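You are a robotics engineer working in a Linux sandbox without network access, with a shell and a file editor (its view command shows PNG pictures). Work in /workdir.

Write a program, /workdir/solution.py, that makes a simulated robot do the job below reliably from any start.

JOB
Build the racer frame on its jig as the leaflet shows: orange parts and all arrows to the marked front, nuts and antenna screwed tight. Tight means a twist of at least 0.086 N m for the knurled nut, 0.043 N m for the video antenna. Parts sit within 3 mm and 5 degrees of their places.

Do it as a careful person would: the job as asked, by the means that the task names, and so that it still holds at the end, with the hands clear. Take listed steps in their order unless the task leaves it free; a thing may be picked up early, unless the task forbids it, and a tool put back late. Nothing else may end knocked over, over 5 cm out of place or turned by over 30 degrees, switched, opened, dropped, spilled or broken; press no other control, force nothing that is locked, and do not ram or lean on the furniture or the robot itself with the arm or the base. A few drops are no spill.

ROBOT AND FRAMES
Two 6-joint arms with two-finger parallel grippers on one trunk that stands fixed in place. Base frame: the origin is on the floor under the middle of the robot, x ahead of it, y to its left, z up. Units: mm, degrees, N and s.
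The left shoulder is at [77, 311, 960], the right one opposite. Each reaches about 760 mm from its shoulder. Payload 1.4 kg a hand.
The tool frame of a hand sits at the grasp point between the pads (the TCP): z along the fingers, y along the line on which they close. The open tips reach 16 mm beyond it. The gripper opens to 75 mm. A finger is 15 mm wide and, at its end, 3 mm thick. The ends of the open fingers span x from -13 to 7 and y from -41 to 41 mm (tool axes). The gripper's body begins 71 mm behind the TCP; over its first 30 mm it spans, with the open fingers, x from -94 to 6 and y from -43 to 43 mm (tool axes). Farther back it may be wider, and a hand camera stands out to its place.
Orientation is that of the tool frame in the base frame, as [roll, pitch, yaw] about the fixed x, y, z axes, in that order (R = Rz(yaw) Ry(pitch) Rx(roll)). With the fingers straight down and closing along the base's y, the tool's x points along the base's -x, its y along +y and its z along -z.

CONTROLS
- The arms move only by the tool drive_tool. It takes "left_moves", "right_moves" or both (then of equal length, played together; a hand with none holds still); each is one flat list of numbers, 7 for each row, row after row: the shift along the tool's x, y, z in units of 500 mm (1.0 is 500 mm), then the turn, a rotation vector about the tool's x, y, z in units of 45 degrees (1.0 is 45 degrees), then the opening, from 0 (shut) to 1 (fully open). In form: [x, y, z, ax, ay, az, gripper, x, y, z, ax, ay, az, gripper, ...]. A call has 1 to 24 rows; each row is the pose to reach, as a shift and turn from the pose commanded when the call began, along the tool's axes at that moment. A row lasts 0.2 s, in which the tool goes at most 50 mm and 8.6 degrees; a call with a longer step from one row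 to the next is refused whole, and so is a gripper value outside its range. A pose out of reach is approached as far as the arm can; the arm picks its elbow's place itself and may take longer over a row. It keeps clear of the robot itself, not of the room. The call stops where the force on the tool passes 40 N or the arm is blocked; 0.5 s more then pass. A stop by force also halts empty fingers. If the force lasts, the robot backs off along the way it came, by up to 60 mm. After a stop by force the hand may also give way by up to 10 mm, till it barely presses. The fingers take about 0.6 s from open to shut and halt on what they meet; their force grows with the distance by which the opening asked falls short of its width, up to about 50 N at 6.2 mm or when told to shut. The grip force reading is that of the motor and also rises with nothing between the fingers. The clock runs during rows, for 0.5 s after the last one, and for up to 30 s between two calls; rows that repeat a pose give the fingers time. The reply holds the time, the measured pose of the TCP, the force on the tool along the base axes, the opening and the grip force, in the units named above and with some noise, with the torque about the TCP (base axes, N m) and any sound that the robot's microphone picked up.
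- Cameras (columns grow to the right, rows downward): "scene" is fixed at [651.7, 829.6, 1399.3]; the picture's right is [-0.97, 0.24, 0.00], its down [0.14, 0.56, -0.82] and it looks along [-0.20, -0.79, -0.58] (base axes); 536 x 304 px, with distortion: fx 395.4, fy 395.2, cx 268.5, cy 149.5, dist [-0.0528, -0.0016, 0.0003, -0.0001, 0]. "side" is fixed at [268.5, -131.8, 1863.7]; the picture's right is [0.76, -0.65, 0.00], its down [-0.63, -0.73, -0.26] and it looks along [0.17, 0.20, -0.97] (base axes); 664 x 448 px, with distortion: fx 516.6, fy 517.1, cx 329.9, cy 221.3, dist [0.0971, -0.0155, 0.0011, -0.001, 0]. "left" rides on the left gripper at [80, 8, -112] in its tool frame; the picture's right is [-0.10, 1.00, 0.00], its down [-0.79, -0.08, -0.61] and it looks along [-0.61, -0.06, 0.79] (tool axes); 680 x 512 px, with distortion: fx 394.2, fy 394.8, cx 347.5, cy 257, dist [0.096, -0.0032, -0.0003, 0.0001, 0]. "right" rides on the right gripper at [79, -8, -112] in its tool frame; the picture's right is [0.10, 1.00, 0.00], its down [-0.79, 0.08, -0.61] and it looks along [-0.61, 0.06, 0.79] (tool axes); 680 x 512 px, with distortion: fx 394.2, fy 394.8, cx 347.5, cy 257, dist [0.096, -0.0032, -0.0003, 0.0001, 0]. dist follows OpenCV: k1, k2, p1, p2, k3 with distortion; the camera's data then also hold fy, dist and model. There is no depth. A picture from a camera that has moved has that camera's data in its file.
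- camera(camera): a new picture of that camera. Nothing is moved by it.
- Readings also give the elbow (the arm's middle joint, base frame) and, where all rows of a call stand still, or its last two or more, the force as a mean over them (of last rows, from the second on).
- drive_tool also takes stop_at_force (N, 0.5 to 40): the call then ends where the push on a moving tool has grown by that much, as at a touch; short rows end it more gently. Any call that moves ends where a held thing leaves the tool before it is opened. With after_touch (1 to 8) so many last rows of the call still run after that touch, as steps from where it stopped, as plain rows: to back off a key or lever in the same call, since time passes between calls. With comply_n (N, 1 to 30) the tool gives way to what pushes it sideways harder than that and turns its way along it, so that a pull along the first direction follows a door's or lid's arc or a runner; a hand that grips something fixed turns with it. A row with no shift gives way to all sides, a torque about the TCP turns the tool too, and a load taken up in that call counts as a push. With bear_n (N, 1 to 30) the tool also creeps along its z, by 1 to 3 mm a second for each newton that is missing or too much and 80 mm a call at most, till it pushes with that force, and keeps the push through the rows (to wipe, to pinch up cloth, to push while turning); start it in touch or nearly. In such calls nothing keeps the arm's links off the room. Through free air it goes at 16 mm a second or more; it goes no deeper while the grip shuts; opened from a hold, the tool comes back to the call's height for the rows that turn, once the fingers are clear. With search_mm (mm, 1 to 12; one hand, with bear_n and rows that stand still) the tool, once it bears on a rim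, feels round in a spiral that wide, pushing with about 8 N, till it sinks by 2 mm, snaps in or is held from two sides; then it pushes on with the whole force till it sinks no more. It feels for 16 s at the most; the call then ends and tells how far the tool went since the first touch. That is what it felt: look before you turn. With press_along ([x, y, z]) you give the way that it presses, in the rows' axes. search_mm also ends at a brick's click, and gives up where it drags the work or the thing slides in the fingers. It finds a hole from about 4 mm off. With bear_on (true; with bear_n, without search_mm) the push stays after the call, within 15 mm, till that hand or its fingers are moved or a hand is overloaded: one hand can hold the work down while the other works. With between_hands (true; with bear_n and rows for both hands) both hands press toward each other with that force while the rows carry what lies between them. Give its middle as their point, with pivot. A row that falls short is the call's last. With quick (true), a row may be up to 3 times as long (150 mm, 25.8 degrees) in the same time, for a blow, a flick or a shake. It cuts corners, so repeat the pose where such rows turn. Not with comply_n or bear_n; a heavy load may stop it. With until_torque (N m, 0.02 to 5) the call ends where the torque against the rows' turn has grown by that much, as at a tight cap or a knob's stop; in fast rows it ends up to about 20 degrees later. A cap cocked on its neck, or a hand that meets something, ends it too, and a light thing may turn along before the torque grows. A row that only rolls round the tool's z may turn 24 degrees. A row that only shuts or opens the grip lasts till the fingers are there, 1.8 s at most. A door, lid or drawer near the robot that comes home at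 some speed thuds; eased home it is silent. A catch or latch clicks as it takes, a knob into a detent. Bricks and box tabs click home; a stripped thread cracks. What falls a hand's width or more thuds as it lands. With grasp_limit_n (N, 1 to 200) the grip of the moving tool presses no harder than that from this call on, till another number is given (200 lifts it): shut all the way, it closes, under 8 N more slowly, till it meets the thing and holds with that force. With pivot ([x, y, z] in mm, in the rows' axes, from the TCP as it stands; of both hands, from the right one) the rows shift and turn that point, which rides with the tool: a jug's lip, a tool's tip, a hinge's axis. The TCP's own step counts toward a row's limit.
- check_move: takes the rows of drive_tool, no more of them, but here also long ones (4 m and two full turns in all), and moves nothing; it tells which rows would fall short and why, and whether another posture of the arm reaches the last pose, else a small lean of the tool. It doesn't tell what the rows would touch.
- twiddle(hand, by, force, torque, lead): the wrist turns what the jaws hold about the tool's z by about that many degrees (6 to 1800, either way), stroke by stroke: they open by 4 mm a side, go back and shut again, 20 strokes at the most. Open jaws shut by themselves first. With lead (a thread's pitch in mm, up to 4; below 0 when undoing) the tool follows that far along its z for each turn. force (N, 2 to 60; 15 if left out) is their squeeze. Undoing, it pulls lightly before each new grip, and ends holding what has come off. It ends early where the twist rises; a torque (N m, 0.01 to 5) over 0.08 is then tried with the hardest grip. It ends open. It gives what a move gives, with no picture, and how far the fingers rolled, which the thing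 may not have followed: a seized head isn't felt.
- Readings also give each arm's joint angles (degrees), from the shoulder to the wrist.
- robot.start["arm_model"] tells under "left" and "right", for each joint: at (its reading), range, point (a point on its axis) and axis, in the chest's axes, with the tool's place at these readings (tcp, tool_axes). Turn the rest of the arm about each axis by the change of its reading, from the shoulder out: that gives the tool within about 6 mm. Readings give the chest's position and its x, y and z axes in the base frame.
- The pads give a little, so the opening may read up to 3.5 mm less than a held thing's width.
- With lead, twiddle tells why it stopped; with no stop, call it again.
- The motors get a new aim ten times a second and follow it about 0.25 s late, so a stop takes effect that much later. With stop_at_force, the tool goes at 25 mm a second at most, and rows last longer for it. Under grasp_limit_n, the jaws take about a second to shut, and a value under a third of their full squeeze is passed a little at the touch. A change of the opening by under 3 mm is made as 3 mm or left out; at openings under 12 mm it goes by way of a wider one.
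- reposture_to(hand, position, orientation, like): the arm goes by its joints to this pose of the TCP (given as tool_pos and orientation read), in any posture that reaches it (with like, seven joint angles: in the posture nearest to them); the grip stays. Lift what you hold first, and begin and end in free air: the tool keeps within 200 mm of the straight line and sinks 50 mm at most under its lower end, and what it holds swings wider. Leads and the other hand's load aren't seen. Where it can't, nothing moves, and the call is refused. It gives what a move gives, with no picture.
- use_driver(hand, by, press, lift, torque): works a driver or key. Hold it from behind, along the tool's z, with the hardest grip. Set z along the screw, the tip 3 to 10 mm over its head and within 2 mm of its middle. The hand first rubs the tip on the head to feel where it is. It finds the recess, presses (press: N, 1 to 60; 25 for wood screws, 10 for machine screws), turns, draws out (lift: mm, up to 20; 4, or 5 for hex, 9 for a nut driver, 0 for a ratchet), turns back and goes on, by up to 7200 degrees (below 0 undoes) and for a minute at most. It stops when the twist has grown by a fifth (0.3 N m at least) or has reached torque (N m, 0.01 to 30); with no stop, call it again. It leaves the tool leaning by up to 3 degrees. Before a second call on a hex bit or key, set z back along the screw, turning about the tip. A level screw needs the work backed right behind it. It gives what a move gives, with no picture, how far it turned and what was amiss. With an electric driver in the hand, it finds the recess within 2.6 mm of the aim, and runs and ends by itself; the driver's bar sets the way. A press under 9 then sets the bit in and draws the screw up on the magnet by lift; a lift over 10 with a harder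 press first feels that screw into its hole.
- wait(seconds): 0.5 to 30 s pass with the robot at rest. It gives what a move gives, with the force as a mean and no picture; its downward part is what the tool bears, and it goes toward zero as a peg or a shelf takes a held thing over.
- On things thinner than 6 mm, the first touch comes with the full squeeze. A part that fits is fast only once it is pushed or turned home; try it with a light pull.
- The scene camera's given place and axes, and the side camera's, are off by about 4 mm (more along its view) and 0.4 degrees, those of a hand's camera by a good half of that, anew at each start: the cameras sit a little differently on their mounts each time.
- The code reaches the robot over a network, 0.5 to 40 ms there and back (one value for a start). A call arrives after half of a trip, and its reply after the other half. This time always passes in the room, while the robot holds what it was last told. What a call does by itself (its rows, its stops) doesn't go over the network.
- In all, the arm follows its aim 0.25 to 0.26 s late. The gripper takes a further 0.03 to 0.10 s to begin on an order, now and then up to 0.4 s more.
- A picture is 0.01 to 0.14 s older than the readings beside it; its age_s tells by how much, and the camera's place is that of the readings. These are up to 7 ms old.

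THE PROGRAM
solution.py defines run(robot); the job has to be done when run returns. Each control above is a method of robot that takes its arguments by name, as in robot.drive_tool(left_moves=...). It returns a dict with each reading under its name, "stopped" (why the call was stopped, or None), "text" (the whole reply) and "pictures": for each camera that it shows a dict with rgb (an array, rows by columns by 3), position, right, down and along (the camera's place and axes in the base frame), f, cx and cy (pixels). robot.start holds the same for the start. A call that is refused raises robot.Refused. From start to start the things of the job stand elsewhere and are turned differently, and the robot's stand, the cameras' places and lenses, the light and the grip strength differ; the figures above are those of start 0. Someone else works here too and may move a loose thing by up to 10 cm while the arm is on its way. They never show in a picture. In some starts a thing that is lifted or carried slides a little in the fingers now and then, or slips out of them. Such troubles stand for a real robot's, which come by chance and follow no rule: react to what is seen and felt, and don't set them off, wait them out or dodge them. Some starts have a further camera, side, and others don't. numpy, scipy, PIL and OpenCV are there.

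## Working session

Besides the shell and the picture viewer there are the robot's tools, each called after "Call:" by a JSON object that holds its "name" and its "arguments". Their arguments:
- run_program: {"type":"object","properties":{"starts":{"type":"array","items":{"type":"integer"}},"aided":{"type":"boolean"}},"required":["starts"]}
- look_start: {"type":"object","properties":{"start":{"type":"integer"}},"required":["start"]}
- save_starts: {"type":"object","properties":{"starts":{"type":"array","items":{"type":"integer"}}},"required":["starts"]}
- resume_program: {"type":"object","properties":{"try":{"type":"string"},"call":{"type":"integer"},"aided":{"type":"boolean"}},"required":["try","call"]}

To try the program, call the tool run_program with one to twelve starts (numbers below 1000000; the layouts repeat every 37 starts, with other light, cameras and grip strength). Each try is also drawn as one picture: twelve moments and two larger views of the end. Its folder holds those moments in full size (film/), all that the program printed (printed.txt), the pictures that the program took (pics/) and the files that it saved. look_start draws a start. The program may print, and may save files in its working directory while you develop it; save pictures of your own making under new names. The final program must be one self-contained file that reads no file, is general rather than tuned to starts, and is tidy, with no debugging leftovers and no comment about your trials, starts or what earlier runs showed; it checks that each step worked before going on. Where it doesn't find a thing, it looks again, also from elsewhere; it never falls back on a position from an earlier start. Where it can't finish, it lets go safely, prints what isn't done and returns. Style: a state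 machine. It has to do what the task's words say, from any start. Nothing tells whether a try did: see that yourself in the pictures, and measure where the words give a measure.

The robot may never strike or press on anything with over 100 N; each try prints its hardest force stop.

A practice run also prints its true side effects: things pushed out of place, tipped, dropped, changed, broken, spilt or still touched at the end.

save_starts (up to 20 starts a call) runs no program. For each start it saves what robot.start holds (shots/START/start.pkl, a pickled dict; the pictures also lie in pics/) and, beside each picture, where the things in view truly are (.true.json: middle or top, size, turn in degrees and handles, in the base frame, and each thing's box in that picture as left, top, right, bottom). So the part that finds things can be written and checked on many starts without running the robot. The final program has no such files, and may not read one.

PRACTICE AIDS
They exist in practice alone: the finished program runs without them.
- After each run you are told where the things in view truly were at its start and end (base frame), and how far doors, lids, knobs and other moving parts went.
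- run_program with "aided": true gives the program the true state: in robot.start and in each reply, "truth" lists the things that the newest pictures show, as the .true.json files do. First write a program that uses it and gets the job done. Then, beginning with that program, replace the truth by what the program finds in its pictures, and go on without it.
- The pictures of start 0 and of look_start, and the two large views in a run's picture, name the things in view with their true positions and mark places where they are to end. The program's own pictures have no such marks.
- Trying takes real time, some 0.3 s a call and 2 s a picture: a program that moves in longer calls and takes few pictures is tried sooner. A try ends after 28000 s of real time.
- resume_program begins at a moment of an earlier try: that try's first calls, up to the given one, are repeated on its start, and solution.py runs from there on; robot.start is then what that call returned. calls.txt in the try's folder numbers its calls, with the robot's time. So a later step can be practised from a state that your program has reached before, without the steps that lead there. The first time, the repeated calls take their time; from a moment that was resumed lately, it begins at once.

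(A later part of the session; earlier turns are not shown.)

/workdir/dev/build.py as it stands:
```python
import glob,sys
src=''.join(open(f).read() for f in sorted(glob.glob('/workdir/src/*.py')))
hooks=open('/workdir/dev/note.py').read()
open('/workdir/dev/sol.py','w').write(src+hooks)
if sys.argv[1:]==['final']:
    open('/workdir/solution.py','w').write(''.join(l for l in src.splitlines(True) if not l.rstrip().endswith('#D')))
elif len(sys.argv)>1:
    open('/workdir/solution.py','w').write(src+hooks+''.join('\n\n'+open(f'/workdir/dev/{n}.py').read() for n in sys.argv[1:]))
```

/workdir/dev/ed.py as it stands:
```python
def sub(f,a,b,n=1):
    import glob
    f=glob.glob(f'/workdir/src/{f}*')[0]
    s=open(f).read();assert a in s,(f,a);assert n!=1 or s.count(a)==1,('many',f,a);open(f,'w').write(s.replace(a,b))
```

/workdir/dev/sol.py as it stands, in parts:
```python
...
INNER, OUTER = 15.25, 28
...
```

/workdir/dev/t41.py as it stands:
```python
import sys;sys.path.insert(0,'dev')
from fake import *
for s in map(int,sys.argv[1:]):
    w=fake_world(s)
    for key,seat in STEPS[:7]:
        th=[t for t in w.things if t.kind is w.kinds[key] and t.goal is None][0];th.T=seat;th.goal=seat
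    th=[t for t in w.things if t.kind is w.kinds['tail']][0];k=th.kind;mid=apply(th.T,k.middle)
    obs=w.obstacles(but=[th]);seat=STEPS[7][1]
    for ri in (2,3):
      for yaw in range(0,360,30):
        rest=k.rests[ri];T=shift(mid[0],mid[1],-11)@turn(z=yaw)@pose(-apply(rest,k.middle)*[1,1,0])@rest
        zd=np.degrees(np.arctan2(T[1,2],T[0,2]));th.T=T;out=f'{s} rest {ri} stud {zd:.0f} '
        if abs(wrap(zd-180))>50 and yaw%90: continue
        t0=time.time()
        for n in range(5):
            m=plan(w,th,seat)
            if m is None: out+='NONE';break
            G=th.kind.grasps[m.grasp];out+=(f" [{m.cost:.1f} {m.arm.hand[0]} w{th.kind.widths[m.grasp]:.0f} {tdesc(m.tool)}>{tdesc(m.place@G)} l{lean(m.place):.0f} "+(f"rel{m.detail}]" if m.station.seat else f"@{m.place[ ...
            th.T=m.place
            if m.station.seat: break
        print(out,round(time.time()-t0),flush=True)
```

```bash
cd /workdir && python3 - <<'EOF'
import sys;sys.path.insert(0,'dev')
from ed import sub
sub('50','''    sleeves = [(0, OUTER, 7), (0, -OUTER, 7)]
''','''    sleeves = [(0, OUTER, 7), (0, -OUTER, 7)]
    by_sleeve = [contact for y in (OUTER, -OUTER) for contact in (
        ((0, y, 23), around[::2], 10.7, (8,), 3), ((0, y, 19), around[::2], 10.7, (9,), 3, (-108, -90, -72, 72, 90, 108)))]
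''')
sub('50','''for x in (-28, -32)]
        + [((0, y, 23), around[::2], 10.7, (8,), 3) for y in (OUTER, -OUTER)], sleeves)''','''for x in (-28, -32)] + by_sleeve, sleeves)''')
sub('50','''        + [((29, 0, 22), (90, 270), 25.6, (9,), 0.3)]
        + [((0, y, 23), around[::2], 10.7, (8,), 3) for y in (OUTER, -OUTER)], sleeves, usual=2)''','''        + [((29, 0, 22), (90, 270), 25.6, (9,), 0.3)] + by_sleeve, sleeves, usual=4)''')
EOF
python3 dev/build.py; sed -i 's/if abs(wrap(zd-180))>50 and yaw%90: continue/if abs(wrap(zd-180))>40: continue/' dev/t41.py
(OMP_NUM_THREADS=1 python3 dev/t41.py 3 19 > /tmp/a.txt &  OMP_NUM_THREADS=1 python3 dev/t41.py 6 31 > /tmp/b.txt; wait); cat /tmp/a.txt /tmp/b.txt | cut -c1-200; ls runs
```

```text
3 rest 2 stud 156  [18.6 r w11 y-24t-0>y-69t-0 l90 @-139,-324] [8.5 r w11 y111t-48>y60t42 l0 rel0.0] 5
3 rest 2 stud -174  [18.6 r w11 y6t-0>y-69t-0 l90 @-139,-324] [8.5 r w11 y111t-48>y60t42 l0 rel0.0] 4
3 rest 2 stud -144  [18.5 r w11 y36t0>y-69t-0 l90 @-139,-324] [8.5 r w11 y111t-48>y60t42 l0 rel0.0] 4
3 rest 3 stud 144  [18.9 r w11 y-36t-0>y24t-0 l90 @-109,-97] [8.9 l w11 y-156t-48>y-60t42 l0 rel0.0] 4
3 rest 3 stud 174  [19.0 r w11 y-6t-0>y24t-0 l90 @-109,-97] [8.9 l w11 y-156t-48>y-60t42 l0 rel0.0] 3
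3 rest 3 stud -156  [19.0 r w11 y24t-0>y24t-0 l90 @-109,-97] [8.9 l w11 y-156t-48>y-60t42 l0 rel0.0] 3
19 rest 2 stud 156  [19.2 r w11 y-24t-0>y-84t-0 l90 @-135,-271] [8.4 r w11 y96t-48>y60t42 l0 rel0.0] 4
19 rest 2 stud -174  [19.1 r w11 y6t-0>y-84t-0 l90 @-135,-271] [8.4 r w11 y96t-48>y60t42 l0 rel0.0] 4
19 rest 2 stud -144  [18.7 r w11 y36t0>y-84t-0 l90 @-135,-271] [8.4 r w11 y96t-48>y60t42 l0 rel0.0] 4
19 rest 3 stud 144  [19.8 r w11 y-36t-0>y54t0 l90 @-132,135] [9.2 l w11 y-126t-48>y-60t42 l0 rel0.0] 6
19 rest 3 stud 174  [20.3 r w11 y-6t-0>y54t0 l90 @-132,135] [9.2 l w11 y-126t-48>y-60t42 l0 rel0.0] 6
19 rest 3 stud -156  [20.4 r w11 y24t-0>y54t0 l90 @-132,135] [9.2 l w11 y-126t-48>y-60t42 l0 rel0.0] 6
6 rest 2 stud 156  [18.5 r w11 y-24t-0>y-69t-0 l90 @-129,-164] [8.4 r w11 y111t-48>y60t42 l0 rel0.0] 4
6 rest 2 stud -174  [18.5 r w11 y6t-0>y-69t-0 l90 @-129,-164] [8.4 r w11 y111t-48>y60t42 l0 rel0.0] 4
6 rest 2 stud -144  [15.9 r w11 y-144t-36>y60t54 l0 rel0.0] 3
6 rest 3 stud 144  [21.2 r w11 y-36t18>y39t18 l90 @-116,155] [10.8 l w11 y-141t-42>y-60t48 l0 rel0.0] 6
6 rest 3 stud 174  [22.4 r w11 y-6t18>y39t18 l90 @-116,155] [10.8 l w11 y-141t-42>y-60t48 l0 rel0.0] 6
6 rest 3 stud -156  [22.3 r w11 y24t18>y39t18 l90 @-116,155] [10.8 l w11 y-141t-42>y-60t48 l0 rel0.0] 7
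31 rest 2 stud 156  [19.0 r w11 y-24t-0>y-54t0 l90 @-122,-275] [8.8 r w11 y126t-48>y60t42 l0 rel0.0] 4
31 rest 2 stud -174  [18.9 r w11 y6t-0>y-54t0 l90 @-122,-275] [8.8 r w11 y126t-48>y60t42 l0 rel0.0] 3
31 rest 2 stud -144  [18.8 r w11 y36t0>y-54t0 l90 @-122,-275] [8.8 r w11 y126t-48>y60t42 l0 rel0.0] 3
31 rest 3 stud 144  [18.4 r w11 y144t-36>y-30t54 l0 @-146,-139] [2.5 l w28 y30t36>y-0t36 l0 rel0.0] 4
31 rest 3 stud 174  [19.1 r w11 y-6t-0>y24t-0 l90 @-109,-117] [8.8 l w11 y-156t-48>y-60t42 l0 rel0.0] 3
31 rest 3 stud -156  [18.8 l w11 y-156t0>y-111t-0 l90 @-139,144] [8.4 l w11 y-111t-48>y-60t42 l0 rel0.0] 4
003_start3
004_start21
005_start21
006_start21
007_start16
007_start24
007_start27
007_start34
008_start2
009_start0
009_start1
010_start0
010_start21
011_start0
012_start0
012_start10
012_start16
012_start21
013_start0
013_start1
014_start0
014_start10
014_start16
014_start21
015_start16
016_start21
017_start0
018_start21
019_start21
020_start21
021_start21
022_start21
023_start21
```

Call:
{"name": "run_program", "arguments": {"starts": [0,10,11,3,31,16,34,2], "aided": true}}

```text
start 0: the program ran to its end; ended at 1043 s after 950 calls; force stops 1, the hardest at 40 N; side effects: none; picture: runs/024_start0/film.png
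truly, at the start (base frame, mm): orange motor arm middle [462.0, 262.0, 769.0], turned -90.0 degrees; orange motor arm middle [590.0, 262.0, 769.0], turned -90.0 degrees; blue motor arm middle [526.0, 262.0, 769.0], turned -90.0 degrees; blue motor arm middle [654.0, 262.0, 769.0], turned -90.0 degrees; arm clamp middle [643.0, -138.0, 750.0], turned -90.0 degrees; speed controller middle [553.0, -138.0, 752.0], turned 0.0 degrees; flight controller middle [553.0, -214.0, 752.0], turned -90.0 degrees; camera cage middle [466.0, -124.0, 756.0], turned -54.0 degrees; tail mount middle [501.0, -339.0, 751.0], turned -81.0 degrees; top plate middle [643.0, -242.0, 751.0], turned -90.0 degrees; knurled nut middle [443.0, 106.0, 746.0], turned -90.0 degrees; knurled nut middle [443.0, 52.0, 746.0], turned -90.0 degrees; knurled nut middle [443.0, -2.0, 746.0], turned -90.0 degrees; knurled nut middle [443.0, -56.0, 746.0], turned -90.0 degrees; video antenna middle [553.0, -275.0, 768.0], turned -90.0 degrees
truly, at the end (base frame, mm): orange motor arm middle [535.0, 76.0, 781.0], turned 136.0 degrees; orange motor arm middle [537.0, -26.0, 781.0], turned -135.0 degrees; blue motor arm middle [639.0, 77.0, 781.0], turned 45.0 degrees; blue motor arm middle [639.0, -26.0, 781.0], turned -46.0 degrees; arm clamp middle [588.0, 26.0, 767.0], turned -90.0 degrees; speed controller middle [588.0, 26.0, 772.0], turned -90.0 degrees; flight controller middle [588.0, 26.0, 780.0], turned -90.0 degrees; camera cage middle [540.0, 26.0, 777.0], turned -90.0 degrees; tail mount middle [634.0, 26.0, 781.0], turned -90.0 degrees; top plate middle [588.0, 26.0, 794.0], turned -90.0 degrees; knurled nut middle [443.0, 106.0, 746.0], turned -90.0 degrees; knurled nut middle [616.0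, 54.0, 803.0], turned -52.0 degrees; knurled nut middle [443.0, -2.0, 746.0], turned -90.0 degrees; knurled nut middle [443.0, -56.0, 746.0], turned -90.0 degrees; video antenna middle [553.0, -275.0, 768.0], turned -90.0 degrees
Not done: knurled nut, knurled nut, knurled nut, knurled nut, video antenna
steps left 5

start 10: the program ran to its end; ended at 207 s after 138 calls; force stops 0; side effects: fr arm2 is still touched; picture: runs/024_start10/film.png
truly, at the start (base frame, mm): orange motor arm middle [462.0, 112.0, 769.0], turned -90.0 degrees; orange motor arm middle [590.0, 112.0, 769.0], turned -90.0 degrees; blue motor arm middle [526.0, 112.0, 769.0], turned -90.0 degrees; blue motor arm middle [654.0, 112.0, 769.0], turned -90.0 degrees; arm clamp middle [643.0, -288.0, 750.0], turned -90.0 degrees; speed controller middle [553.0, -288.0, 752.0], turned 0.0 degrees; flight controller middle [553.0, -364.0, 752.0], turned -90.0 degrees; camera cage middle [420.0, -279.0, 756.0], turned 10.0 degrees; tail mount middle [457.0, -454.0, 760.0], turned 109.0 degrees; top plate middle [643.0, -392.0, 751.0], turned -90.0 degrees; knurled nut middle [443.0, -44.0, 746.0], turned -90.0 degrees; knurled nut middle [443.0, -98.0, 746.0], turned -90.0 degrees; knurled nut middle [450.0, -129.0, 746.0], turned -10.0 degrees; knurled nut middle [438.0, -196.0, 746.0], turned 29.0 degrees; video antenna middle [557.0, -410.0, 749.0], turned -139.0 degrees; frame building board middle [558.0, -125.0, 745.0], turned -90.0 degrees
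truly, at the end (base frame, mm): orange motor arm middle [462.0, 112.0, 769.0], turned -90.0 degrees; orange motor arm middle [590.0, 112.0, 769.0], turned -90.0 degrees; blue motor arm middle [267.0, 471.0, 975.0], turned -1.0 degrees; blue motor arm middle [640.0, -176.0, 781.0], turned -45.0 degrees; arm clamp middle [643.0, -288.0, 750.0], turned -90.0 degrees; speed controller middle [553.0, -288.0, 752.0], turned 0.0 degrees; flight controller middle [553.0, -364.0, 752.0], turned -90.0 degrees; camera cage middle [420.0, -279.0, 756.0], turned 10.0 degrees; tail mount middle [457.0, -454.0, 760.0], turned 109.0 degrees; top plate middle [643.0, -392.0, 751.0], turned -90.0 degrees; knurled nut middle [443.0, -44.0, 746.0], turned -90.0 degrees; knurled nut middle [443.0, -98.0, 746.0], turned -90.0 degrees; knurled nut middle [450.0, -129.0, 746.0], turned -10.0 degrees; knurled nut middle [438.0, -196.0, 746.0], turned 29.0 degrees; video antenna middle [556.0, -409.0, 749.0], turned 146.0 degrees; power plug middle [640.0, 416.0, 736.0], turned -90.0 degrees
Not done: blue motor arm, orange motor arm, orange motor arm, arm clamp, speed controller, flight controller, tail mount, camera cage, top plate, knurled nut, knurled nut, knurled nut, knurled nut, video antenna
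steps left 14

start 11: the program ran to its end; ended at 397 s after 304 calls; force stops 0; side effects: none; picture: runs/024_start11/film.png
truly, at the start (base frame, mm): orange motor arm middle [462.0, 262.0, 769.0], turned -90.0 degrees; orange motor arm middle [590.0, 262.0, 769.0], turned -90.0 degrees; blue motor arm middle [526.0, 262.0, 769.0], turned -90.0 degrees; blue motor arm middle [654.0, 262.0, 769.0], turned -90.0 degrees; arm clamp middle [643.0, -138.0, 750.0], turned -90.0 degrees; speed controller middle [553.0, -138.0, 752.0], turned 0.0 degrees; flight controller middle [553.0, -214.0, 752.0], turned -90.0 degrees; camera cage middle [393.0, -133.0, 751.0], turned -164.0 degrees; tail mount middle [485.0, -319.0, 760.0], turned -36.0 degrees; top plate middle [643.0, -242.0, 751.0], turned -90.0 degrees; knurled nut middle [425.0, 102.0, 746.0], turned 13.0 degrees; knurled nut middle [438.0, 67.0, 746.0], turned -2.0 degrees; knurled nut middle [443.0, -2.0, 746.0], turned -90.0 degrees; knurled nut middle [430.0, -43.0, 746.0], turned -67.0 degrees; video antenna middle [553.0, -275.0, 768.0], turned -90.0 degrees
truly, at the end (base frame, mm): orange motor arm middle [537.0, -25.0, 781.0], turned -135.0 degrees; orange motor arm middle [610.0, 296.0, 758.0], turned -21.0 degrees; blue motor arm middle [639.0, 77.0, 781.0], turned 45.0 degrees; blue motor arm middle [640.0, -26.0, 781.0], turned -45.0 degrees; arm clamp middle [643.0, -138.0, 750.0], turned -90.0 degrees; speed controller middle [553.0, -138.0, 752.0], turned 0.0 degrees; flight controller middle [553.0, -214.0, 752.0], turned -90.0 degrees; camera cage middle [393.0, -133.0, 751.0], turned -164.0 degrees; tail mount middle [485.0, -319.0, 760.0], turned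 -36.0 degrees; top plate middle [643.0, -242.0, 751.0], turned -90.0 degrees; knurled nut middle [425.0, 102.0, 746.0], turned 13.0 degrees; knurled nut middle [438.0, 67.0, 746.0], turned -2.0 degrees; knurled nut middle [443.0, -2.0, 746.0], turned -90.0 degrees; knurled nut middle [430.0, -43.0, 746.0], turned -67.0 degrees; video antenna middle [553.0, -275.0, 768.0], turned -90.0 degrees
Not done: orange motor arm, arm clamp, speed controller, flight controller, tail mount, camera cage, top plate, knurled nut, knurled nut, knurled nut, knurled nut, video antenna
steps left 12

start 3: the program ran to its end; ended at 1312 s after 1151 calls; force stops 0; side effects: none; picture: runs/024_start3/film.png
truly, at the start (base frame, mm): orange motor arm middle [412.0, 262.0, 769.0], turned -90.0 degrees; orange motor arm middle [540.0, 262.0, 769.0], turned -90.0 degrees; blue motor arm middle [476.0, 262.0, 769.0], turned -90.0 degrees; blue motor arm middle [604.0, 262.0, 769.0], turned -90.0 degrees; arm clamp middle [593.0, -138.0, 750.0], turned -90.0 degrees; speed controller middle [503.0, -138.0, 752.0], turned 0.0 degrees; flight controller middle [503.0, -214.0, 752.0], turned -90.0 degrees; camera cage middle [400.0, -165.0, 756.0], turned 95.0 degrees; tail mount middle [319.0, -281.0, 753.0], turned 65.0 degrees; top plate middle [593.0, -242.0, 751.0], turned -90.0 degrees; knurled nut middle [393.0, 106.0, 746.0], turned -90.0 degrees; knurled nut middle [412.0, 47.0, 746.0], turned -50.0 degrees; knurled nut middle [393.0, -2.0, 746.0], turned -90.0 degrees; knurled nut middle [405.0, -38.0, 746.0], turned -17.0 degrees; video antenna middle [504.0, -77.0, 749.0], turned 80.0 degrees; power plug middle [590.0, 566.0, 736.0], turned -90.0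 degrees
truly, at the end (base frame, mm): orange motor arm middle [487.0, -26.0, 781.0], turned -135.0 degrees; orange motor arm middle [486.0, 76.0, 781.0], turned 135.0 degrees; blue motor arm middle [590.0, 76.0, 781.0], turned 44.0 degrees; blue motor arm middle [589.0, -26.0, 781.0], turned -46.0 degrees; arm clamp middle [537.0, 25.0, 767.0], turned -90.0 degrees; speed controller middle [537.0, 25.0, 772.0], turned -90.0 degrees; flight controller middle [537.0, 26.0, 780.0], turned -90.0 degrees; camera cage middle [490.0, 25.0, 777.0], turned -90.0 degrees; tail mount middle [584.0, 25.0, 781.0], turned -90.0 degrees; top plate middle [537.0, 25.0, 794.0], turned -90.0 degrees; knurled nut middle [393.0, 106.0, 746.0], turned -90.0 degrees; knurled nut middle [566.0, 53.0, 803.0], turned -15.0 degrees; knurled nut middle [393.0, -2.0, 746.0], turned -90.0 degrees; knurled nut middle [405.0, -38.0, 746.0], turned -17.0 degrees; video antenna middle [503.0, -77.0, 749.0], turned 155.0 degrees; power plug middle [590.0, 566.0, 736.0], turned -90.0 degrees
Not done: knurled nut, knurled nut, knurled nut, knurled nut, video antenna
steps left 5

start 31: the program ran to its end; ended at 1303 s after 1128 calls; force stops 1, the hardest at 48 N; side effects: fr base was pushed out of place; fr nut1 is still touched; picture: runs/024_start31/film.png
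truly, at the start (base frame, mm): orange motor arm middle [412.0, 312.0, 769.0], turned -90.0 degrees; orange motor arm middle [540.0, 312.0, 769.0], turned -90.0 degrees; blue motor arm middle [476.0, 312.0, 769.0], turned -90.0 degrees; blue motor arm middle [604.0, 312.0, 769.0], turned -90.0 degrees; arm clamp middle [593.0, -88.0, 750.0], turned -90.0 degrees; speed controller middle [503.0, -88.0, 752.0], turned 0.0 degrees; flight controller middle [503.0, -164.0, 752.0], turned -90.0 degrees; camera cage middle [554.0, 172.0, 756.0], turned 158.0 degrees; tail mount middle [317.0, -159.0, 754.0], turned 88.0 degrees; top plate middle [593.0, -192.0, 751.0], turned -90.0 degrees; knurled nut middle [393.0, 156.0, 746.0], turned -90.0 degrees; knurled nut middle [400.0, 83.0, 746.0], turned 70.0 degrees; knurled nut middle [393.0, 48.0, 746.0], turned -90.0 degrees; knurled nut middle [393.0, -6.0, 746.0], turned -90.0 degrees; video antenna middle [507.0, -209.0, 749.0], turned -145.0 degrees; power plug middle [590.0, 616.0, 736.0], turned -90.0 degrees
truly, at the end (base frame, mm): orange motor arm middle [510.0, 456.0, 888.0], turned 58.0 degrees; orange motor arm middle [533.0, 353.0, 901.0], turned -32.0 degrees; blue motor arm middle [430.0, 331.0, 896.0], turned -122.0 degrees; blue motor arm middle [409.0, 434.0, 883.0], turned 146.0 degrees; arm clamp middle [470.0, 392.0, 887.0], turned 101.0 degrees; speed controller middle [470.0, 393.0, 892.0], turned 101.0 degrees; flight controller middle [469.0, 393.0, 900.0], turned 101.0 degrees; camera cage middle [516.0, 403.0, 899.0], turned 101.0 degrees; tail mount middle [424.0, 384.0, 896.0], turned 101.0 degrees; top plate middle [469.0, 395.0, 914.0], turned 101.0 degrees; knurled nut middle [393.0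, 156.0, 746.0], turned -90.0 degrees; knurled nut middle [446.0, 363.0, 919.0], turned -80.0 degrees; knurled nut middle [393.0, 48.0, 746.0], turned -90.0 degrees; knurled nut middle [393.0, -6.0, 746.0], turned -90.0 degrees; video antenna middle [506.0, -208.0, 749.0], turned 139.0 degrees; bottom plate middle [470.0, 393.0, 896.0], turned 101.0 degrees
Not done: knurled nut, knurled nut, knurled nut, knurled nut, video antenna
steps left 5

start 16: the program ran to its end; ended at 925 s after 682 calls; force stops 0; side effects: none; picture: runs/024_start16/film.png
truly, at the start (base frame, mm): orange motor arm middle [312.0, 212.0, 769.0], turned -90.0 degrees; orange motor arm middle [440.0, 212.0, 769.0], turned -90.0 degrees; blue motor arm middle [376.0, 212.0, 769.0], turned -90.0 degrees; blue motor arm middle [504.0, 212.0, 769.0], turned -90.0 degrees; arm clamp middle [493.0, -188.0, 750.0], turned -90.0 degrees; speed controller middle [403.0, -188.0, 752.0], turned 0.0 degrees; flight controller middle [403.0, -264.0, 752.0], turned -90.0 degrees; camera cage middle [278.0, -184.0, 756.0], turned 94.0 degrees; tail mount middle [258.0, -332.0, 760.0], turned -164.0 degrees; top plate middle [493.0, -292.0, 751.0], turned -90.0 degrees; knurled nut middle [293.0, 56.0, 746.0], turned -90.0 degrees; knurled nut middle [293.0, 2.0, 746.0], turned -90.0 degrees; knurled nut middle [283.0, -44.0, 746.0], turned 85.0 degrees; knurled nut middle [293.0, -106.0, 746.0], turned -90.0 degrees; video antenna middle [399.0, -311.0, 749.0], turned 173.0 degrees; bottom plate middle [438.0, -25.0, 781.0], turned -90.0 degrees
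truly, at the end (base frame, mm): orange motor arm middle [387.0, -76.0, 781.0], turned -134.0 degrees; orange motor arm middle [388.0, 27.0, 781.0], turned 134.0 degrees; blue motor arm middle [489.0, 27.0, 781.0], turned 46.0 degrees; blue motor arm middle [489.0, -76.0, 781.0], turned -45.0 degrees; arm clamp middle [438.0, -25.0, 767.0], turned -90.0 degrees; speed controller middle [438.0, -25.0, 772.0], turned -90.0 degrees; flight controller middle [437.0, -25.0, 780.0], turned -90.0 degrees; camera cage middle [390.0, -24.0, 777.0], turned -91.0 degrees; tail mount middle [484.0, -25.0, 781.0], turned -90.0 degrees; top plate middle [438.0, -25.0, 794.0], turned -90.0 degrees; knurled nut middle [293.0, 56.0, 746.0], turned -90.0 degrees; knurled nut middle [466.0, 3.0, 803.0], turned -99.0 degrees; knurled nut middle [283.0, -44.0, 746.0], turned 85.0 degrees; knurled nut middle [293.0, -106.0, 746.0], turned -90.0 degrees; video antenna middle [399.0, -312.0, 749.0], turned -112.0 degrees
Not done: knurled nut, knurled nut, knurled nut, knurled nut, video antenna
steps left 5

start 34: the program ran to its end; ended at 827 s after 647 calls; force stops 0; side effects: none; picture: runs/024_start34/film.png
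truly, at the start (base frame, mm): orange motor arm middle [312.0, 162.0, 769.0], turned -90.0 degrees; orange motor arm middle [440.0, 162.0, 769.0], turned -90.0 degrees; blue motor arm middle [376.0, 162.0, 769.0], turned -90.0 degrees; blue motor arm middle [504.0, 162.0, 769.0], turned -90.0 degrees; arm clamp middle [493.0, -238.0, 750.0], turned -90.0 degrees; speed controller middle [403.0, -238.0, 752.0], turned 0.0 degrees; flight controller middle [403.0, -314.0, 752.0], turned -90.0 degrees; camera cage middle [311.0, -237.0, 756.0], turned 136.0 degrees; tail mount middle [231.0, -362.0, 751.0], turned -2.0 degrees; top plate middle [493.0, -342.0, 751.0], turned -90.0 degrees; knurled nut middle [302.0, 2.0, 746.0], turned 125.0 degrees; knurled nut middle [293.0, -48.0, 746.0], turned -90.0 degrees; knurled nut middle [293.0, -102.0, 746.0], turned -90.0 degrees; knurled nut middle [308.0, -173.0, 746.0], turned -91.0 degrees; video antenna middle [421.0, -393.0, 749.0], turned -119.0 degrees; bottom plate middle [438.0, -75.0, 781.0], turned -90.0 degrees
truly, at the end (base frame, mm): orange motor arm middle [387.0, -126.0, 781.0], turned -135.0 degrees; orange motor arm middle [387.0, -24.0, 781.0], turned 135.0 degrees; blue motor arm middle [489.0, -24.0, 781.0], turned 46.0 degrees; blue motor arm middle [489.0, -126.0, 781.0], turned -45.0 degrees; arm clamp middle [439.0, -75.0, 767.0], turned -90.0 degrees; speed controller middle [439.0, -75.0, 772.0], turned -90.0 degrees; flight controller middle [438.0, -75.0, 780.0], turned -90.0 degrees; camera cage middle [391.0, -75.0, 777.0], turned -90.0 degrees; tail mount middle [485.0, -75.0, 781.0], turned -90.0 degrees; top plate middle [438.0, -75.0, 794.0], turned -90.0 degrees; knurled nut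 middle [466.0, -47.0, 803.0], turned -77.0 degrees; knurled nut middle [293.0, -48.0, 746.0], turned -90.0 degrees; knurled nut middle [293.0, -102.0, 746.0], turned -90.0 degrees; knurled nut middle [308.0, -173.0, 746.0], turned -92.0 degrees; video antenna middle [421.0, -393.0, 749.0], turned -119.0 degrees; power plug middle [490.0, 466.0, 736.0], turned -90.0 degrees
Not done: knurled nut, knurled nut, knurled nut, knurled nut, video antenna
steps left 5

start 2: the program ran to its end; ended at 180 s after 137 calls; force stops 0; side effects: fr arm2 is still touched; picture: runs/024_start2/film.png
truly, at the start (base frame, mm): orange motor arm middle [462.0, 162.0, 769.0], turned -90.0 degrees; orange motor arm middle [590.0, 162.0, 769.0], turned -90.0 degrees; blue motor arm middle [526.0, 162.0, 769.0], turned -90.0 degrees; blue motor arm middle [654.0, 162.0, 769.0], turned -90.0 degrees; arm clamp middle [643.0, -238.0, 750.0], turned -90.0 degrees; speed controller middle [553.0, -238.0, 752.0], turned 0.0 degrees; flight controller middle [553.0, -314.0, 752.0], turned -90.0 degrees; camera cage middle [394.0, -241.0, 751.0], turned -152.0 degrees; tail mount middle [380.0, -330.0, 749.0], turned -115.0 degrees; top plate middle [643.0, -342.0, 751.0], turned -90.0 degrees; knurled nut middle [443.0, 6.0, 746.0], turned -90.0 degrees; knurled nut middle [438.0, -33.0, 746.0], turned 6.0 degrees; knurled nut middle [443.0, -102.0, 746.0], turned -90.0 degrees; knurled nut middle [426.0, -170.0, 746.0], turned -123.0 degrees; video antenna middle [553.0, -375.0, 768.0], turned -90.0 degrees; frame building board middle [558.0, -75.0, 745.0], turned -90.0 degrees
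truly, at the end (base frame, mm): orange motor arm middle [462.0, 162.0, 769.0], turned -90.0 degrees; orange motor arm middle [590.0, 162.0, 769.0], turned -90.0 degrees; blue motor arm middle [266.0, 470.0, 986.0], turned 0.0 degrees; blue motor arm middle [639.0, -126.0, 781.0], turned -46.0 degrees; arm clamp middle [643.0, -238.0, 750.0], turned -90.0 degrees; speed controller middle [553.0, -238.0, 752.0], turned 0.0 degrees; flight controller middle [553.0, -314.0, 752.0], turned -90.0 degrees; camera cage middle [394.0, -241.0, 751.0], turned -152.0 degrees; tail mount middle [380.0, -330.0, 749.0], turned -115.0 degrees; top plate middle [643.0, -342.0, 751.0], turned -90.0 degrees; knurled nut middle [443.0, 6.0, 746.0], turned -90.0 degrees; knurled nut middle [438.0, -33.0, 746.0], turned 6.0 degrees; knurled nut middle [443.0, -102.0, 746.0], turned -90.0 degrees; knurled nut middle [426.0, -170.0, 746.0], turned -123.0 degrees; video antenna middle [553.0, -375.0, 768.0], turned -90.0 degrees; power plug middle [640.0, 466.0, 736.0], turned -90.0 degrees
Not done: blue motor arm, orange motor arm, orange motor arm, arm clamp, speed controller, flight controller, tail mount, camera cage, top plate, knurled nut, knurled nut, knurled nut, knurled nut, video antenna
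steps left 14
```

```bash
cd /workdir; awk 'NR%4==1' /tmp/watch.txt; cut -c1-150 /tmp/dry_all.txt | grep -v route | head -60; for d in runs/024_*; do echo == $d; grep "TROUBLE" $d/log.txt | cut -c1-100 | uniq -c -f2 | head -6; grep STATE $d/log.txt | tail -1; done
```

```text
02:00:13 352 3632 load 0.94 procs 
02:08:13 1388 2596 load 2.24 procs 145 141 154 184 180 175 141 168 159 
02:16:13 1372 2612 load 2.39 procs 217 175 184 191 191 188 183 
02:24:13 1242 2741 load 2.01 procs 208 185 187 202 191 188 
02:32:14 1214 2770 load 1.89 procs 149 186 188 202 196 188 
02:40:14 682 3302 load 0.38 procs 190 141 142 
02:48:14 650 3334 load 0.11 procs 193 195 
02:56:14 492 3492 load 0.09 procs 193 
03:04:14 493 3491 load 0.10 procs 193 
03:12:15 480 3503 load 0.07 procs 193 
start 1 missing [] left 0 sim 1451 cpu 29 calls 581 picks 15
start 2 missing [] left 0 sim 1506 cpu 23 calls 706 picks 17
start 3 missing [] left 0 sim 1488 cpu 33 calls 613 picks 17
start 4 missing [] left 0 sim 1346 cpu 28 calls 497 picks 15
start 5 missing [] left 0 sim 1421 cpu 29 calls 569 picks 17
start 6 missing [] left 0 sim 1551 cpu 48 calls 677 picks 18
start 7 missing [] left 0 sim 1648 cpu 50 calls 752 picks 20
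start 8 missing [] left 0 sim 1565 cpu 53 calls 710 picks 17
start 9 missing [] left 0 sim 1625 cpu 51 calls 792 picks 18
start 10 missing [] left 0 sim 1616 cpu 58 calls 763 picks 19
start 11 missing [] left 0 sim 1551 cpu 46 calls 674 picks 18
start 12 missing [] left 0 sim 1404 cpu 47 calls 548 picks 15
start 13 missing [] left 0 sim 1558 cpu 48 calls 716 picks 18
start 14 missing [] left 0 sim 1531 cpu 51 calls 652 picks 17
start 15 missing [] left 0 sim 1341 cpu 37 calls 507 picks 15
start 16 missing [] left 0 sim 1284 cpu 60 calls 421 picks 15
start 17 missing [] left 0 sim 1316 cpu 57 calls 466 picks 16
start 18 missing [] left 0 sim 1500 cpu 60 calls 643 picks 18
start 19 missing [] left 0 sim 1406 cpu 61 calls 531 picks 16
start 20 missing [] left 0 sim 1643 cpu 51 calls 773 picks 19
start 21 missing [] left 0 sim 1266 cpu 69 calls 408 picks 15
start 22 missing [] left 0 sim 1492 cpu 63 calls 582 picks 19
start 23 missing [] left 0 sim 1374 cpu 63 calls 514 picks 16
start 24 missing [] left 0 sim 1313 cpu 75 calls 428 picks 16
start 25 missing [] left 0 sim 1541 cpu 55 calls 713 picks 18
start 26 missing [] left 0 sim 1650 cpu 43 calls 842 picks 18
start 27 missing [] left 0 sim 1268 cpu 54 calls 416 picks 15
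start 28 missing [] left 0 sim 1464 cpu 40 calls 611 picks 15
start 29 missing [] left 0 sim 1361 cpu 43 calls 508 picks 15
start 30 missing [] left 0 sim 1377 cpu 55 calls 520 picks 15
start 31 missing [] left 0 sim 1522 cpu 65 calls 650 picks 17
start 32 missing [] left 0 sim 1379 cpu 63 calls 517 picks 16
start 33 missing [] left 0 sim 1415 cpu 46 calls 586 picks 15
start 34 missing [] left 0 sim 1306 cpu 61 calls 437 picks 16
start 35 missing [] left 0 sim 1370 cpu 59 calls 527 picks 16
start 36 missing [] left 0 sim 1526 cpu 59 calls 647 picks 18
== runs/024_start0
     11 [109 157] TROUBLE the hand was stopped on its way
[949 1038] STATE give_up wall 2495 cpu 285
== runs/024_start10
     13 [106 156] TROUBLE there is no way to bring the blue motor arm to its place
[136 175] STATE give_up wall 517 cpu 72
== runs/024_start11
      1 [274 342] TROUBLE the hand was stopped on its way
     12 [278 344] TROUBLE there is no way to bring the orange motor arm to its place
[302 355] STATE give_up wall 976 cpu 116
== runs/024_start16
     10 [619 768] TROUBLE the hand was stopped on its way
[680 917] STATE give_up wall 2153 cpu 239
== runs/024_start2
     13 [105 138] TROUBLE there is no way to bring the blue motor arm to its place
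[134 152] STATE give_up wall 455 cpu 56
== runs/024_start3
      1 [265 245] TROUBLE the blue motor arm does not go onto its pins
      1 [294 286] TROUBLE the hand was stopped on its way
      1 [787 788] TROUBLE the flight controller does not go onto its pins
      1 [960 989] TROUBLE the camera cage does not sit on its pins
     10 [1101 1176] TROUBLE the hand was stopped on its way
[1149 1305] STATE give_up wall 2951 cpu 306
== runs/024_start31
      3 [784 837] TROUBLE the hand ran into something
      1 [805 875] TROUBLE the knurled nut does not sit on its pins
      1 [889 978] TROUBLE the knurled nut ran into something
      4 [892 980] TROUBLE there is no way to bring the knurled nut to its place
      1 [1086 1231] TROUBLE the knurled nut does not go onto its pins
      1 [1126 1292] TROUBLE the knurled nut ran into something
[1126 1292] STATE give_up wall 4463 cpu 401
== runs/024_start34
     10 [564 657] TROUBLE the hand ran into something
[645 817] STATE give_up wall 1879 cpu 204
```

```bash
cd /workdir && grep -n "" runs/024_start0/log.txt | awk -F'[][ ]' '$2>=100 && $2<=114' | cut -d: -f2- | cut -c1-260 | grep -v "film" | head -40; echo; grep -A22 "STATE screw" runs/024_start16/log.txt | head -40 | grep -v film | cut -c1-330
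```

```text
[100 144]   off [ 2.2  -0.45 -1.39] [ 0.17 -0.1   0.05] worst 2.24 trim [ 1.49 -0.55 -4.13 -0.02 -0.1   0.12] F [-0.3  0.2 -0.3]
[101 145]   off [-0.12  0.04 -3.36] [-0.11 -0.05  0.19] worst 0.12 trim [-0.17 -0.2  -4.13 -0.12 -0.02  0.09] F [-0.1 -0.3  0.3]
[102 146]   off [-0.83 -0.92 -2.65] [-0.01  0.03  0.06] worst 1.24 trim [-0.2  -0.19 -1.87 -0.05  0.02 -0.03] F [ 0.8 -0.1 -0.5]
[103 146] look left board 0.75 424 moved [-0.95 -0.77 -0.34  0.04 -0.13  0.08] botto:0.76/0.9/553 orang:0.79/0.6/316 orang:0.62/1.0/281 blue :0.66/0.8/177 blue :0.65/0.5/387 arm c:0.47/0.9/311 top p:0.60/0.0/150 knurl:1.00/0.7/29
[104 149]   off [-0.11 -0.47 -0.74] [ 0.22  0.25 -0.  ] worst 0.48 trim [-0.2  -0.19 -1.87 -0.05  0.02 -0.03] F [0.1 0.3 0. ]
[105 149] look left board 0.74 369 moved [ 0.16  0.01  0.36  0.04 -0.    0.04] botto:0.75/0.9/445 orang:0.81/0.6/288 orang:0.64/1.0/284 blue :0.63/0.7/170 blue :0.70/0.5/370 arm c:0.42/0.0/312 top p:0.58/0.0/150 knurl:0.99/0.8/25
[105 149]   off [-0.44 -0.54 -0.32] [0.35 0.43 0.17] worst 0.69 trim [-0.2  -0.19 -1.87 -0.05  0.02 -0.03] F [0.1 0.3 0. ]
[106 152] gripped blue motor arm 26.90 for 26.00
[108 153] look left board 0.74 475 moved [-0.14 -0.49 -0.39  0.09 -0.03  0.05] botto:0.78/1.0/656 orang:0.79/0.7/422 orang:0.61/0.9/239 blue :0.74/0.6/241 blue :0.67/0.6/399 arm c:0.48/0.9/329 top p:0.60/0.8/192 knurl:1.00/1.0/20
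[108 153] STATE choose wall 399 cpu 46
[108 153] TRUTH bottom -0.3,-0.6,-0.1,-0d; orange 0.0,3.0,-0.2,0d; orange -0.4,2.5,0.1,-0d; blue m -1.6,2.3,-0.0,-1d; arm cl 0.4,0.3,-0.2,0d; top pl 0.5,-0.3,-0.7,-0d; speed  0.1,0.3,0.4,0d; flight 0.0,0.2,0.8,-0d; camera -0.1,-0.5,0.3,-1d; knurle -0.2,0.1,-0.
[108 153] PLAN blue motor arm cost 1.7 left G[-4.3  3.6 24.8] held > y-1t40 seat rel 0.0
[108 153] STATE mount wall 399 cpu 46
[108 153]   route left to [74.18 79.77 98.76] spare 0.00 height 113.76 rows 21
[109 157]   REPLY drive_tool stopped in row 6 (left hand): the held thing left the tool; the commanded pose is now the measured one
[109 157] stopped left stopped in row 6 (left hand): the held thing left the tool; the commanded pose is now the measured one [ 113.2    85.01 -123.29    0.17    0.01    0.2 ]
[109 157] TROUBLE the hand was stopped on its way
[109 157] STATE recover wall 406 cpu 47
[113 160] look left board 0.81 543 moved [ 0.43 -0.   -0.25  0.05  0.04 -0.  ] botto:0.81/0.9/743 orang:0.77/0.7/382 blue :0.75/0.6/420 arm c:0.78/1.0/398 top p:0.65/0.8/264 speed:0.73/0.0/24
[113 160] look right board 0.83 342 moved [ 0.    0.13 -0.04 -0.07  0.   -0.01] botto:0.82/0.6/646 orang:0.67/0.8/304 blue :0.68/0.8/431 arm c:0.95/1.0/55
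[113 160] STATE choose wall 415 cpu 49
[113 160] TRUTH bottom -0.4,-0.7,0.0,0d; orange -0.1,3.0,-0.2,0d; orange 0.6,0.5,0.1,3d; blue m -1.6,2.4,-0.1,-1d; arm cl 0.3,0.4,-0.2,0d; top pl 0.4,-0.3,-0.6,-0d; speed  -0.0,0.3,0.2,0d; flight 0.0,0.2,0.8,-0d; camera -0.1,-0.5,0.3,-1d; knurle -0.2,0.1,-0.1;
[113 160] STATE search wall 415 cpu 49
[113 160]   route left to [-148.66  141.72  123.94] spare 0.00 height None rows 9
[114 165]   off [0.18 2.25 0.76] [-0.16  0.01  0.23] worst 2.26 trim [0. 0. 0. 0. 0. 0.] F [-1.1  0.8 -0.5]

[615 747] STATE screw wall 1994 cpu 205
[615 747] NOTE sweep right y60t12 60 -170
[615 747]   route left to [-175.69  492.57  226.88] spare 4.89 height 226.88 rows 43
[617 760]   off [ 0.54  0.66 -2.46] [-0.12  0.31 -0.26] worst 0.85 trim [-0.    0.35 -2.63  0.08  0.14  0.1 ] F [ 0.9  0.6 -0.1]
[617 760]   route right to [26.93 27.68 92.18] spare 0.00 height None rows 33
[619 768]   REPLY drive_tool right hand out of reach, approached as far as the arm can: row 9 (row 9: joint 6 at its end (1 is at the shoulder); short by 10.0 mm and 1.0 degrees)
[619 768] stopped right None [-79.35 208.63 -53.43   0.07   0.06   0.99]
[619 768] TROUBLE the hand was stopped on its way
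[619 768] STATE recover wall 2016 cpu 208
[621 769] look right board 0.67 490 moved [-0.63  0.7   0.1  -0.11 -0.13 -0.16] botto:0.66/0.3/263 orang:0.75/1.0/127 orang:0.72/0.9/203 blue :0.57/0.8/421 blue :0.84/1.0/108 arm c:0.64/0.3/158 top p:0.72/0.9/506 speed:0.41/0.1/164 fligh:0.62/0.2/183 camer:0.84/0.9/115 tail :0.71/0.9/242 knurl:1.00/0.8/80 knurl:0.90/0.7/52 knurl
[621 769] STATE choose wall 2019 cpu 208
[621 769] TRUTH bottom -0.4,-0.4,0.2,-0d; orange 1.8,-2.6,0.6,0d; orange 1.6,2.2,0.2,0d; blue m -2.3,1.5,0.3,1d; blue m -2.2,-2.8,0.5,0d; arm cl -0.1,-0.2,0.3,-0d; top pl -0.4,-0.2,0.2,-0d; speed  -0.7,0.7,-2.1,-3d tilt0/2; flight 0.6,-0.5,-0.0,-2d tilt0/2; camera 0.1,-0.6,0.2,1d; tail m -0.4,-0.4,-0.0,-0d; knurle -0.0,-0.0,0.1;
[621 769] STATE check wall 2019 cpu 208
[622 769] look right board 0.65 495 moved [-0.02 -0.06 -0.   -0.01  0.   -0.01] botto:0.65/0.3/268 orang:0.74/1.0/113 orang:0.66/0.9/212 blue :0.57/0.8/419 blue :0.82/1.0/115 arm c:0.64/0.3/158 top p:0.72/0.9/504 speed:0.47/0.1/187 fligh:0.66/0.3/182 camer:0.83/0.9/108 tail :0.74/0.9/256 knurl:1.00/0.8/80 knurl:0.93/0.8/55 knurl
[622 769] SEATED knurled nut [-0.2  -0.    3.67  0.17  0.21 -0.  ] frame [-0.25 -0.31  0.27  0.23 -0.05 -0.27] 1.00
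[622 769] STATE screw wall 2021 cpu 209
[622 769] NOTE sweep right y60t12 60 -170
[622 769]   route right to [26.99 27.2  92.05] spare -4.45 height 323.26 rows 12
[623 775]   REPLY drive_tool right hand out of reach, approached as far as the arm can: row 6 (row 6: joint 6 at its end (1 is at the shoulder); short by 13.0 mm and 1.0 degrees)
[623 775] stopped right None [-211.66  194.13  -24.74    0.06    0.05    0.9 ]
[623 775] TROUBLE the hand was stopped on its way
[623 775] STATE recover wall 2030 cpu 212
[624 775] look right board 0.83 175 moved [-0.43  0.29 -0.03 -0.03 -0.06 -0.1 ] orang:0.59/0.8/310 camer:0.86/1.0/21 knurl:0.89/0.7/76 knurl:1.00/0.8/80 knurl:0.96/0.8/80
[624 775] STATE choose wall 2031 cpu 212
[624 775] TRUTH bottom -0.5,-0.5,0.2,-0d; orange 1.7,-2.8,1.0,0d; orange 1.6,2.0,0.1,-0d; blue m -2.4,1.4,-0.1,1d; blue m -2.4,-2.9,0.7,0d; arm cl -0.2,-0.2,0.3,-0d; top pl -0.5,-0.4,0.2,-0d; speed  -0.9,0.2,-2.3,-4d tilt0/3; flight 0.5,-0.6,-0.0,-2d tilt0/3; camera -0.4,-0.8,0.3,1d; tail m -0.6,-0.5,-0.1,-0d; knurle -0.0,-0.0,0
[624 775] STATE check wall 2031 cpu 212
[625 775] look right board 0.79 179 moved [-0.17  0.54  0.01 -0.12 -0.04 -0.04] orang:0.61/0.9/316 camer:0.67/1.0/30 knurl:0.87/0.8/76 knurl:0.97/0.8/80 knurl:0.99/0.7/80
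[625 775]   route left to [19.58 27.69 93.38] spare 0.00 height 225.36 rows 30
[627 784]   off [ 0.33  0.92 -0.25] [-0.03  0.03 -0.04] worst 0.98 trim [-0.14  0.18 -2.02  0.11  0.07  0.17] F [-1.1  2.2  0.3]
[628 784] look left board 0.64 157 moved [ 0.25 -0.08  0.02  0.01  0.12  0.08] botto:0.75/0.0/138 orang:0.75/0.8/17 blue :0.61/0.9/284 blue :0.76/0.4/263 arm c:0.69/0.7/95 top p:0.78/1.0/489 speed:0.59/0.0/57 camer:0.52/0.1/25 tail :0.70/0.3/202 knurl:0.84/0.5/76
[628 784] SEATED knurled nut [-0.09  0.22  3.53  0.1   0.26  0.15] frame [-0.79 -0.5   0.36  0.43  0.28 -0.33] 0.84
[628 784] STATE screw wall 2042 cpu 213
[628 784] NOTE sweep right y60t12 60 -170
[628 784]   route left to [-175.69  492.57  226.88] spare 5.42 height None rows 20
[630 794]   off [-0.3   0.3  -1.57] [0.3  0.24 0.14] worst 0.42 trim [-0.23 -0.04 -1.96  0.12  0.06  0.18] F [-0.2 -0.5  0. ]
```

```bash
cd /workdir && for s in 0 3 16 34 31 11; do echo == $s; grep -h "REPLY\|stopped " runs/024_start$s/log.txt | cut -c1-300 | awk 'NR<=6'; done
```

```text
== 0
[109 157]   REPLY drive_tool stopped in row 6 (left hand): the held thing left the tool; the commanded pose is now the measured one
[109 157] stopped left stopped in row 6 (left hand): the held thing left the tool; the commanded pose is now the measured one [ 113.2    85.01 -123.29    0.17    0.01    0.2 ]
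[109 157] TROUBLE the hand was stopped on its way
[910 988]   REPLY drive_tool left hand out of reach, approached as far as the arm can: row 16 (row 16: joint 4, 6 at its end (1 is at the shoulder); short by 7.0 mm and 4.0 degrees) | stops so far: 1, the hardest at 40 N | stopped in row 16 (left hand): the force on the tool passed its limit at 40 N
[910 988] stopped left stopped in row 16 (left hand): the force on the tool passed its limit at 40 N (the readings are from after the stop); the commanded pose is now the measured one [ 76.64  37.82 -83.22  -0.52   0.41  -0.54]
[910 988] TROUBLE the hand was stopped on its way
== 3
[294 286]   REPLY drive_tool stopped in row 12 (left hand): the held thing left the tool; the commanded pose is now the measured one
[294 286] stopped left stopped in row 12 (left hand): the held thing left the tool; the commanded pose is now the measured one [ 31.29  20.02 -45.38   0.19   0.03   0.26]
[294 286] TROUBLE the hand was stopped on its way
[1101 1176]   REPLY drive_tool right hand out of reach, approached as far as the arm can: row 1 (row 1: joint 4, 6 at its end (1 is at the shoulder); short by 24.0 mm and 2.0 degrees)
[1101 1176] stopped right None [-110.15   86.69   10.82    0.02    0.36   -0.73]
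[1101 1176] TROUBLE the hand was stopped on its way
== 16
[186 224]   REPLY check_move left hand would fall short: row 10, 11, 12, 13, 14 (row 10: joint 6 at its end (1 is at the shoulder); short by 15.0 mm and 169.0 degrees; another posture of the arm reaches the last pose)
[619 768]   REPLY drive_tool right hand out of reach, approached as far as the arm can: row 9 (row 9: joint 6 at its end (1 is at the shoulder); short by 10.0 mm and 1.0 degrees)
[619 768] stopped right None [-79.35 208.63 -53.43   0.07   0.06   0.99]
[619 768] TROUBLE the hand was stopped on its way
[623 775]   REPLY drive_tool right hand out of reach, approached as far as the arm can: row 6 (row 6: joint 6 at its end (1 is at the shoulder); short by 13.0 mm and 1.0 degrees)
[623 775] stopped right None [-211.66  194.13  -24.74    0.06    0.05    0.9 ]
== 34
[562 655]   REPLY drive_tool right hand out of reach, approached as far as the arm can: row 11 (row 11: joint 6 at its end (1 is at the shoulder); short by 2.0 mm and 14.0 degrees)
[562 655] stopped right None [-1.03 -2.69  2.97  0.04 -0.    0.47]
[564 657]   REPLY drive_tool right hand out of reach, approached as far as the arm can: row 2 (row 2: joint 6 at its end (1 is at the shoulder); short by 2.0 mm and 4.0 degrees)
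[564 657] stopped right None [-2.05 -3.46 -8.26  0.04 -0.    0.48]
[571 673]   REPLY drive_tool right hand out of reach, approached as far as the arm can: row 11 (row 11: joint 6 at its end (1 is at the shoulder); short by 2.0 mm and 14.0 degrees)
[571 673] stopped right None [-1.03 -3.13  0.99  0.05  0.    0.47]
== 31
[782 834]   REPLY drive_tool left hand out of reach, approached as far as the arm can: row 10 (row 10: joint 4 at its end (1 is at the shoulder); short by 23.0 mm and 9.0 degrees)
[782 834] stopped left None [  3.22 -34.32  -9.45   0.17  -0.01   0.17]
[784 837]   REPLY drive_tool left hand out of reach, approached as far as the arm can: row 3 (row 3: joint 4 at its end (1 is at the shoulder); short by 3.0 mm and 2.0 degrees)
[784 837] stopped left None [ -0.12 -22.75  -9.18   0.15  -0.01   0.13]
[791 853]   REPLY drive_tool left hand out of reach, approached as far as the arm can: row 10 (row 10: joint 4 at its end (1 is at the shoulder); short by 5.0 mm and 3.0 degrees)
[791 853] stopped left None [ -3.35 -15.59  -8.72   0.11  -0.     0.09]
== 11
[103 159]   REPLY check_move left hand would fall short: row 11, 12, 13, 14 (row 11: joint 6 at its end (1 is at the shoulder); short by 9.0 mm and 165.0 degrees; another posture of the arm reaches the last pose)
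[274 342]   REPLY drive_tool stopped in row 7 (left hand): the held thing left the tool; the commanded pose is now the measured one
[274 342] stopped left stopped in row 7 (left hand): the held thing left the tool; the commanded pose is now the measured one [ 32.65 100.04 -13.82  -0.66  -0.13  -1.71]
[274 342] TROUBLE the hand was stopped on its way
```

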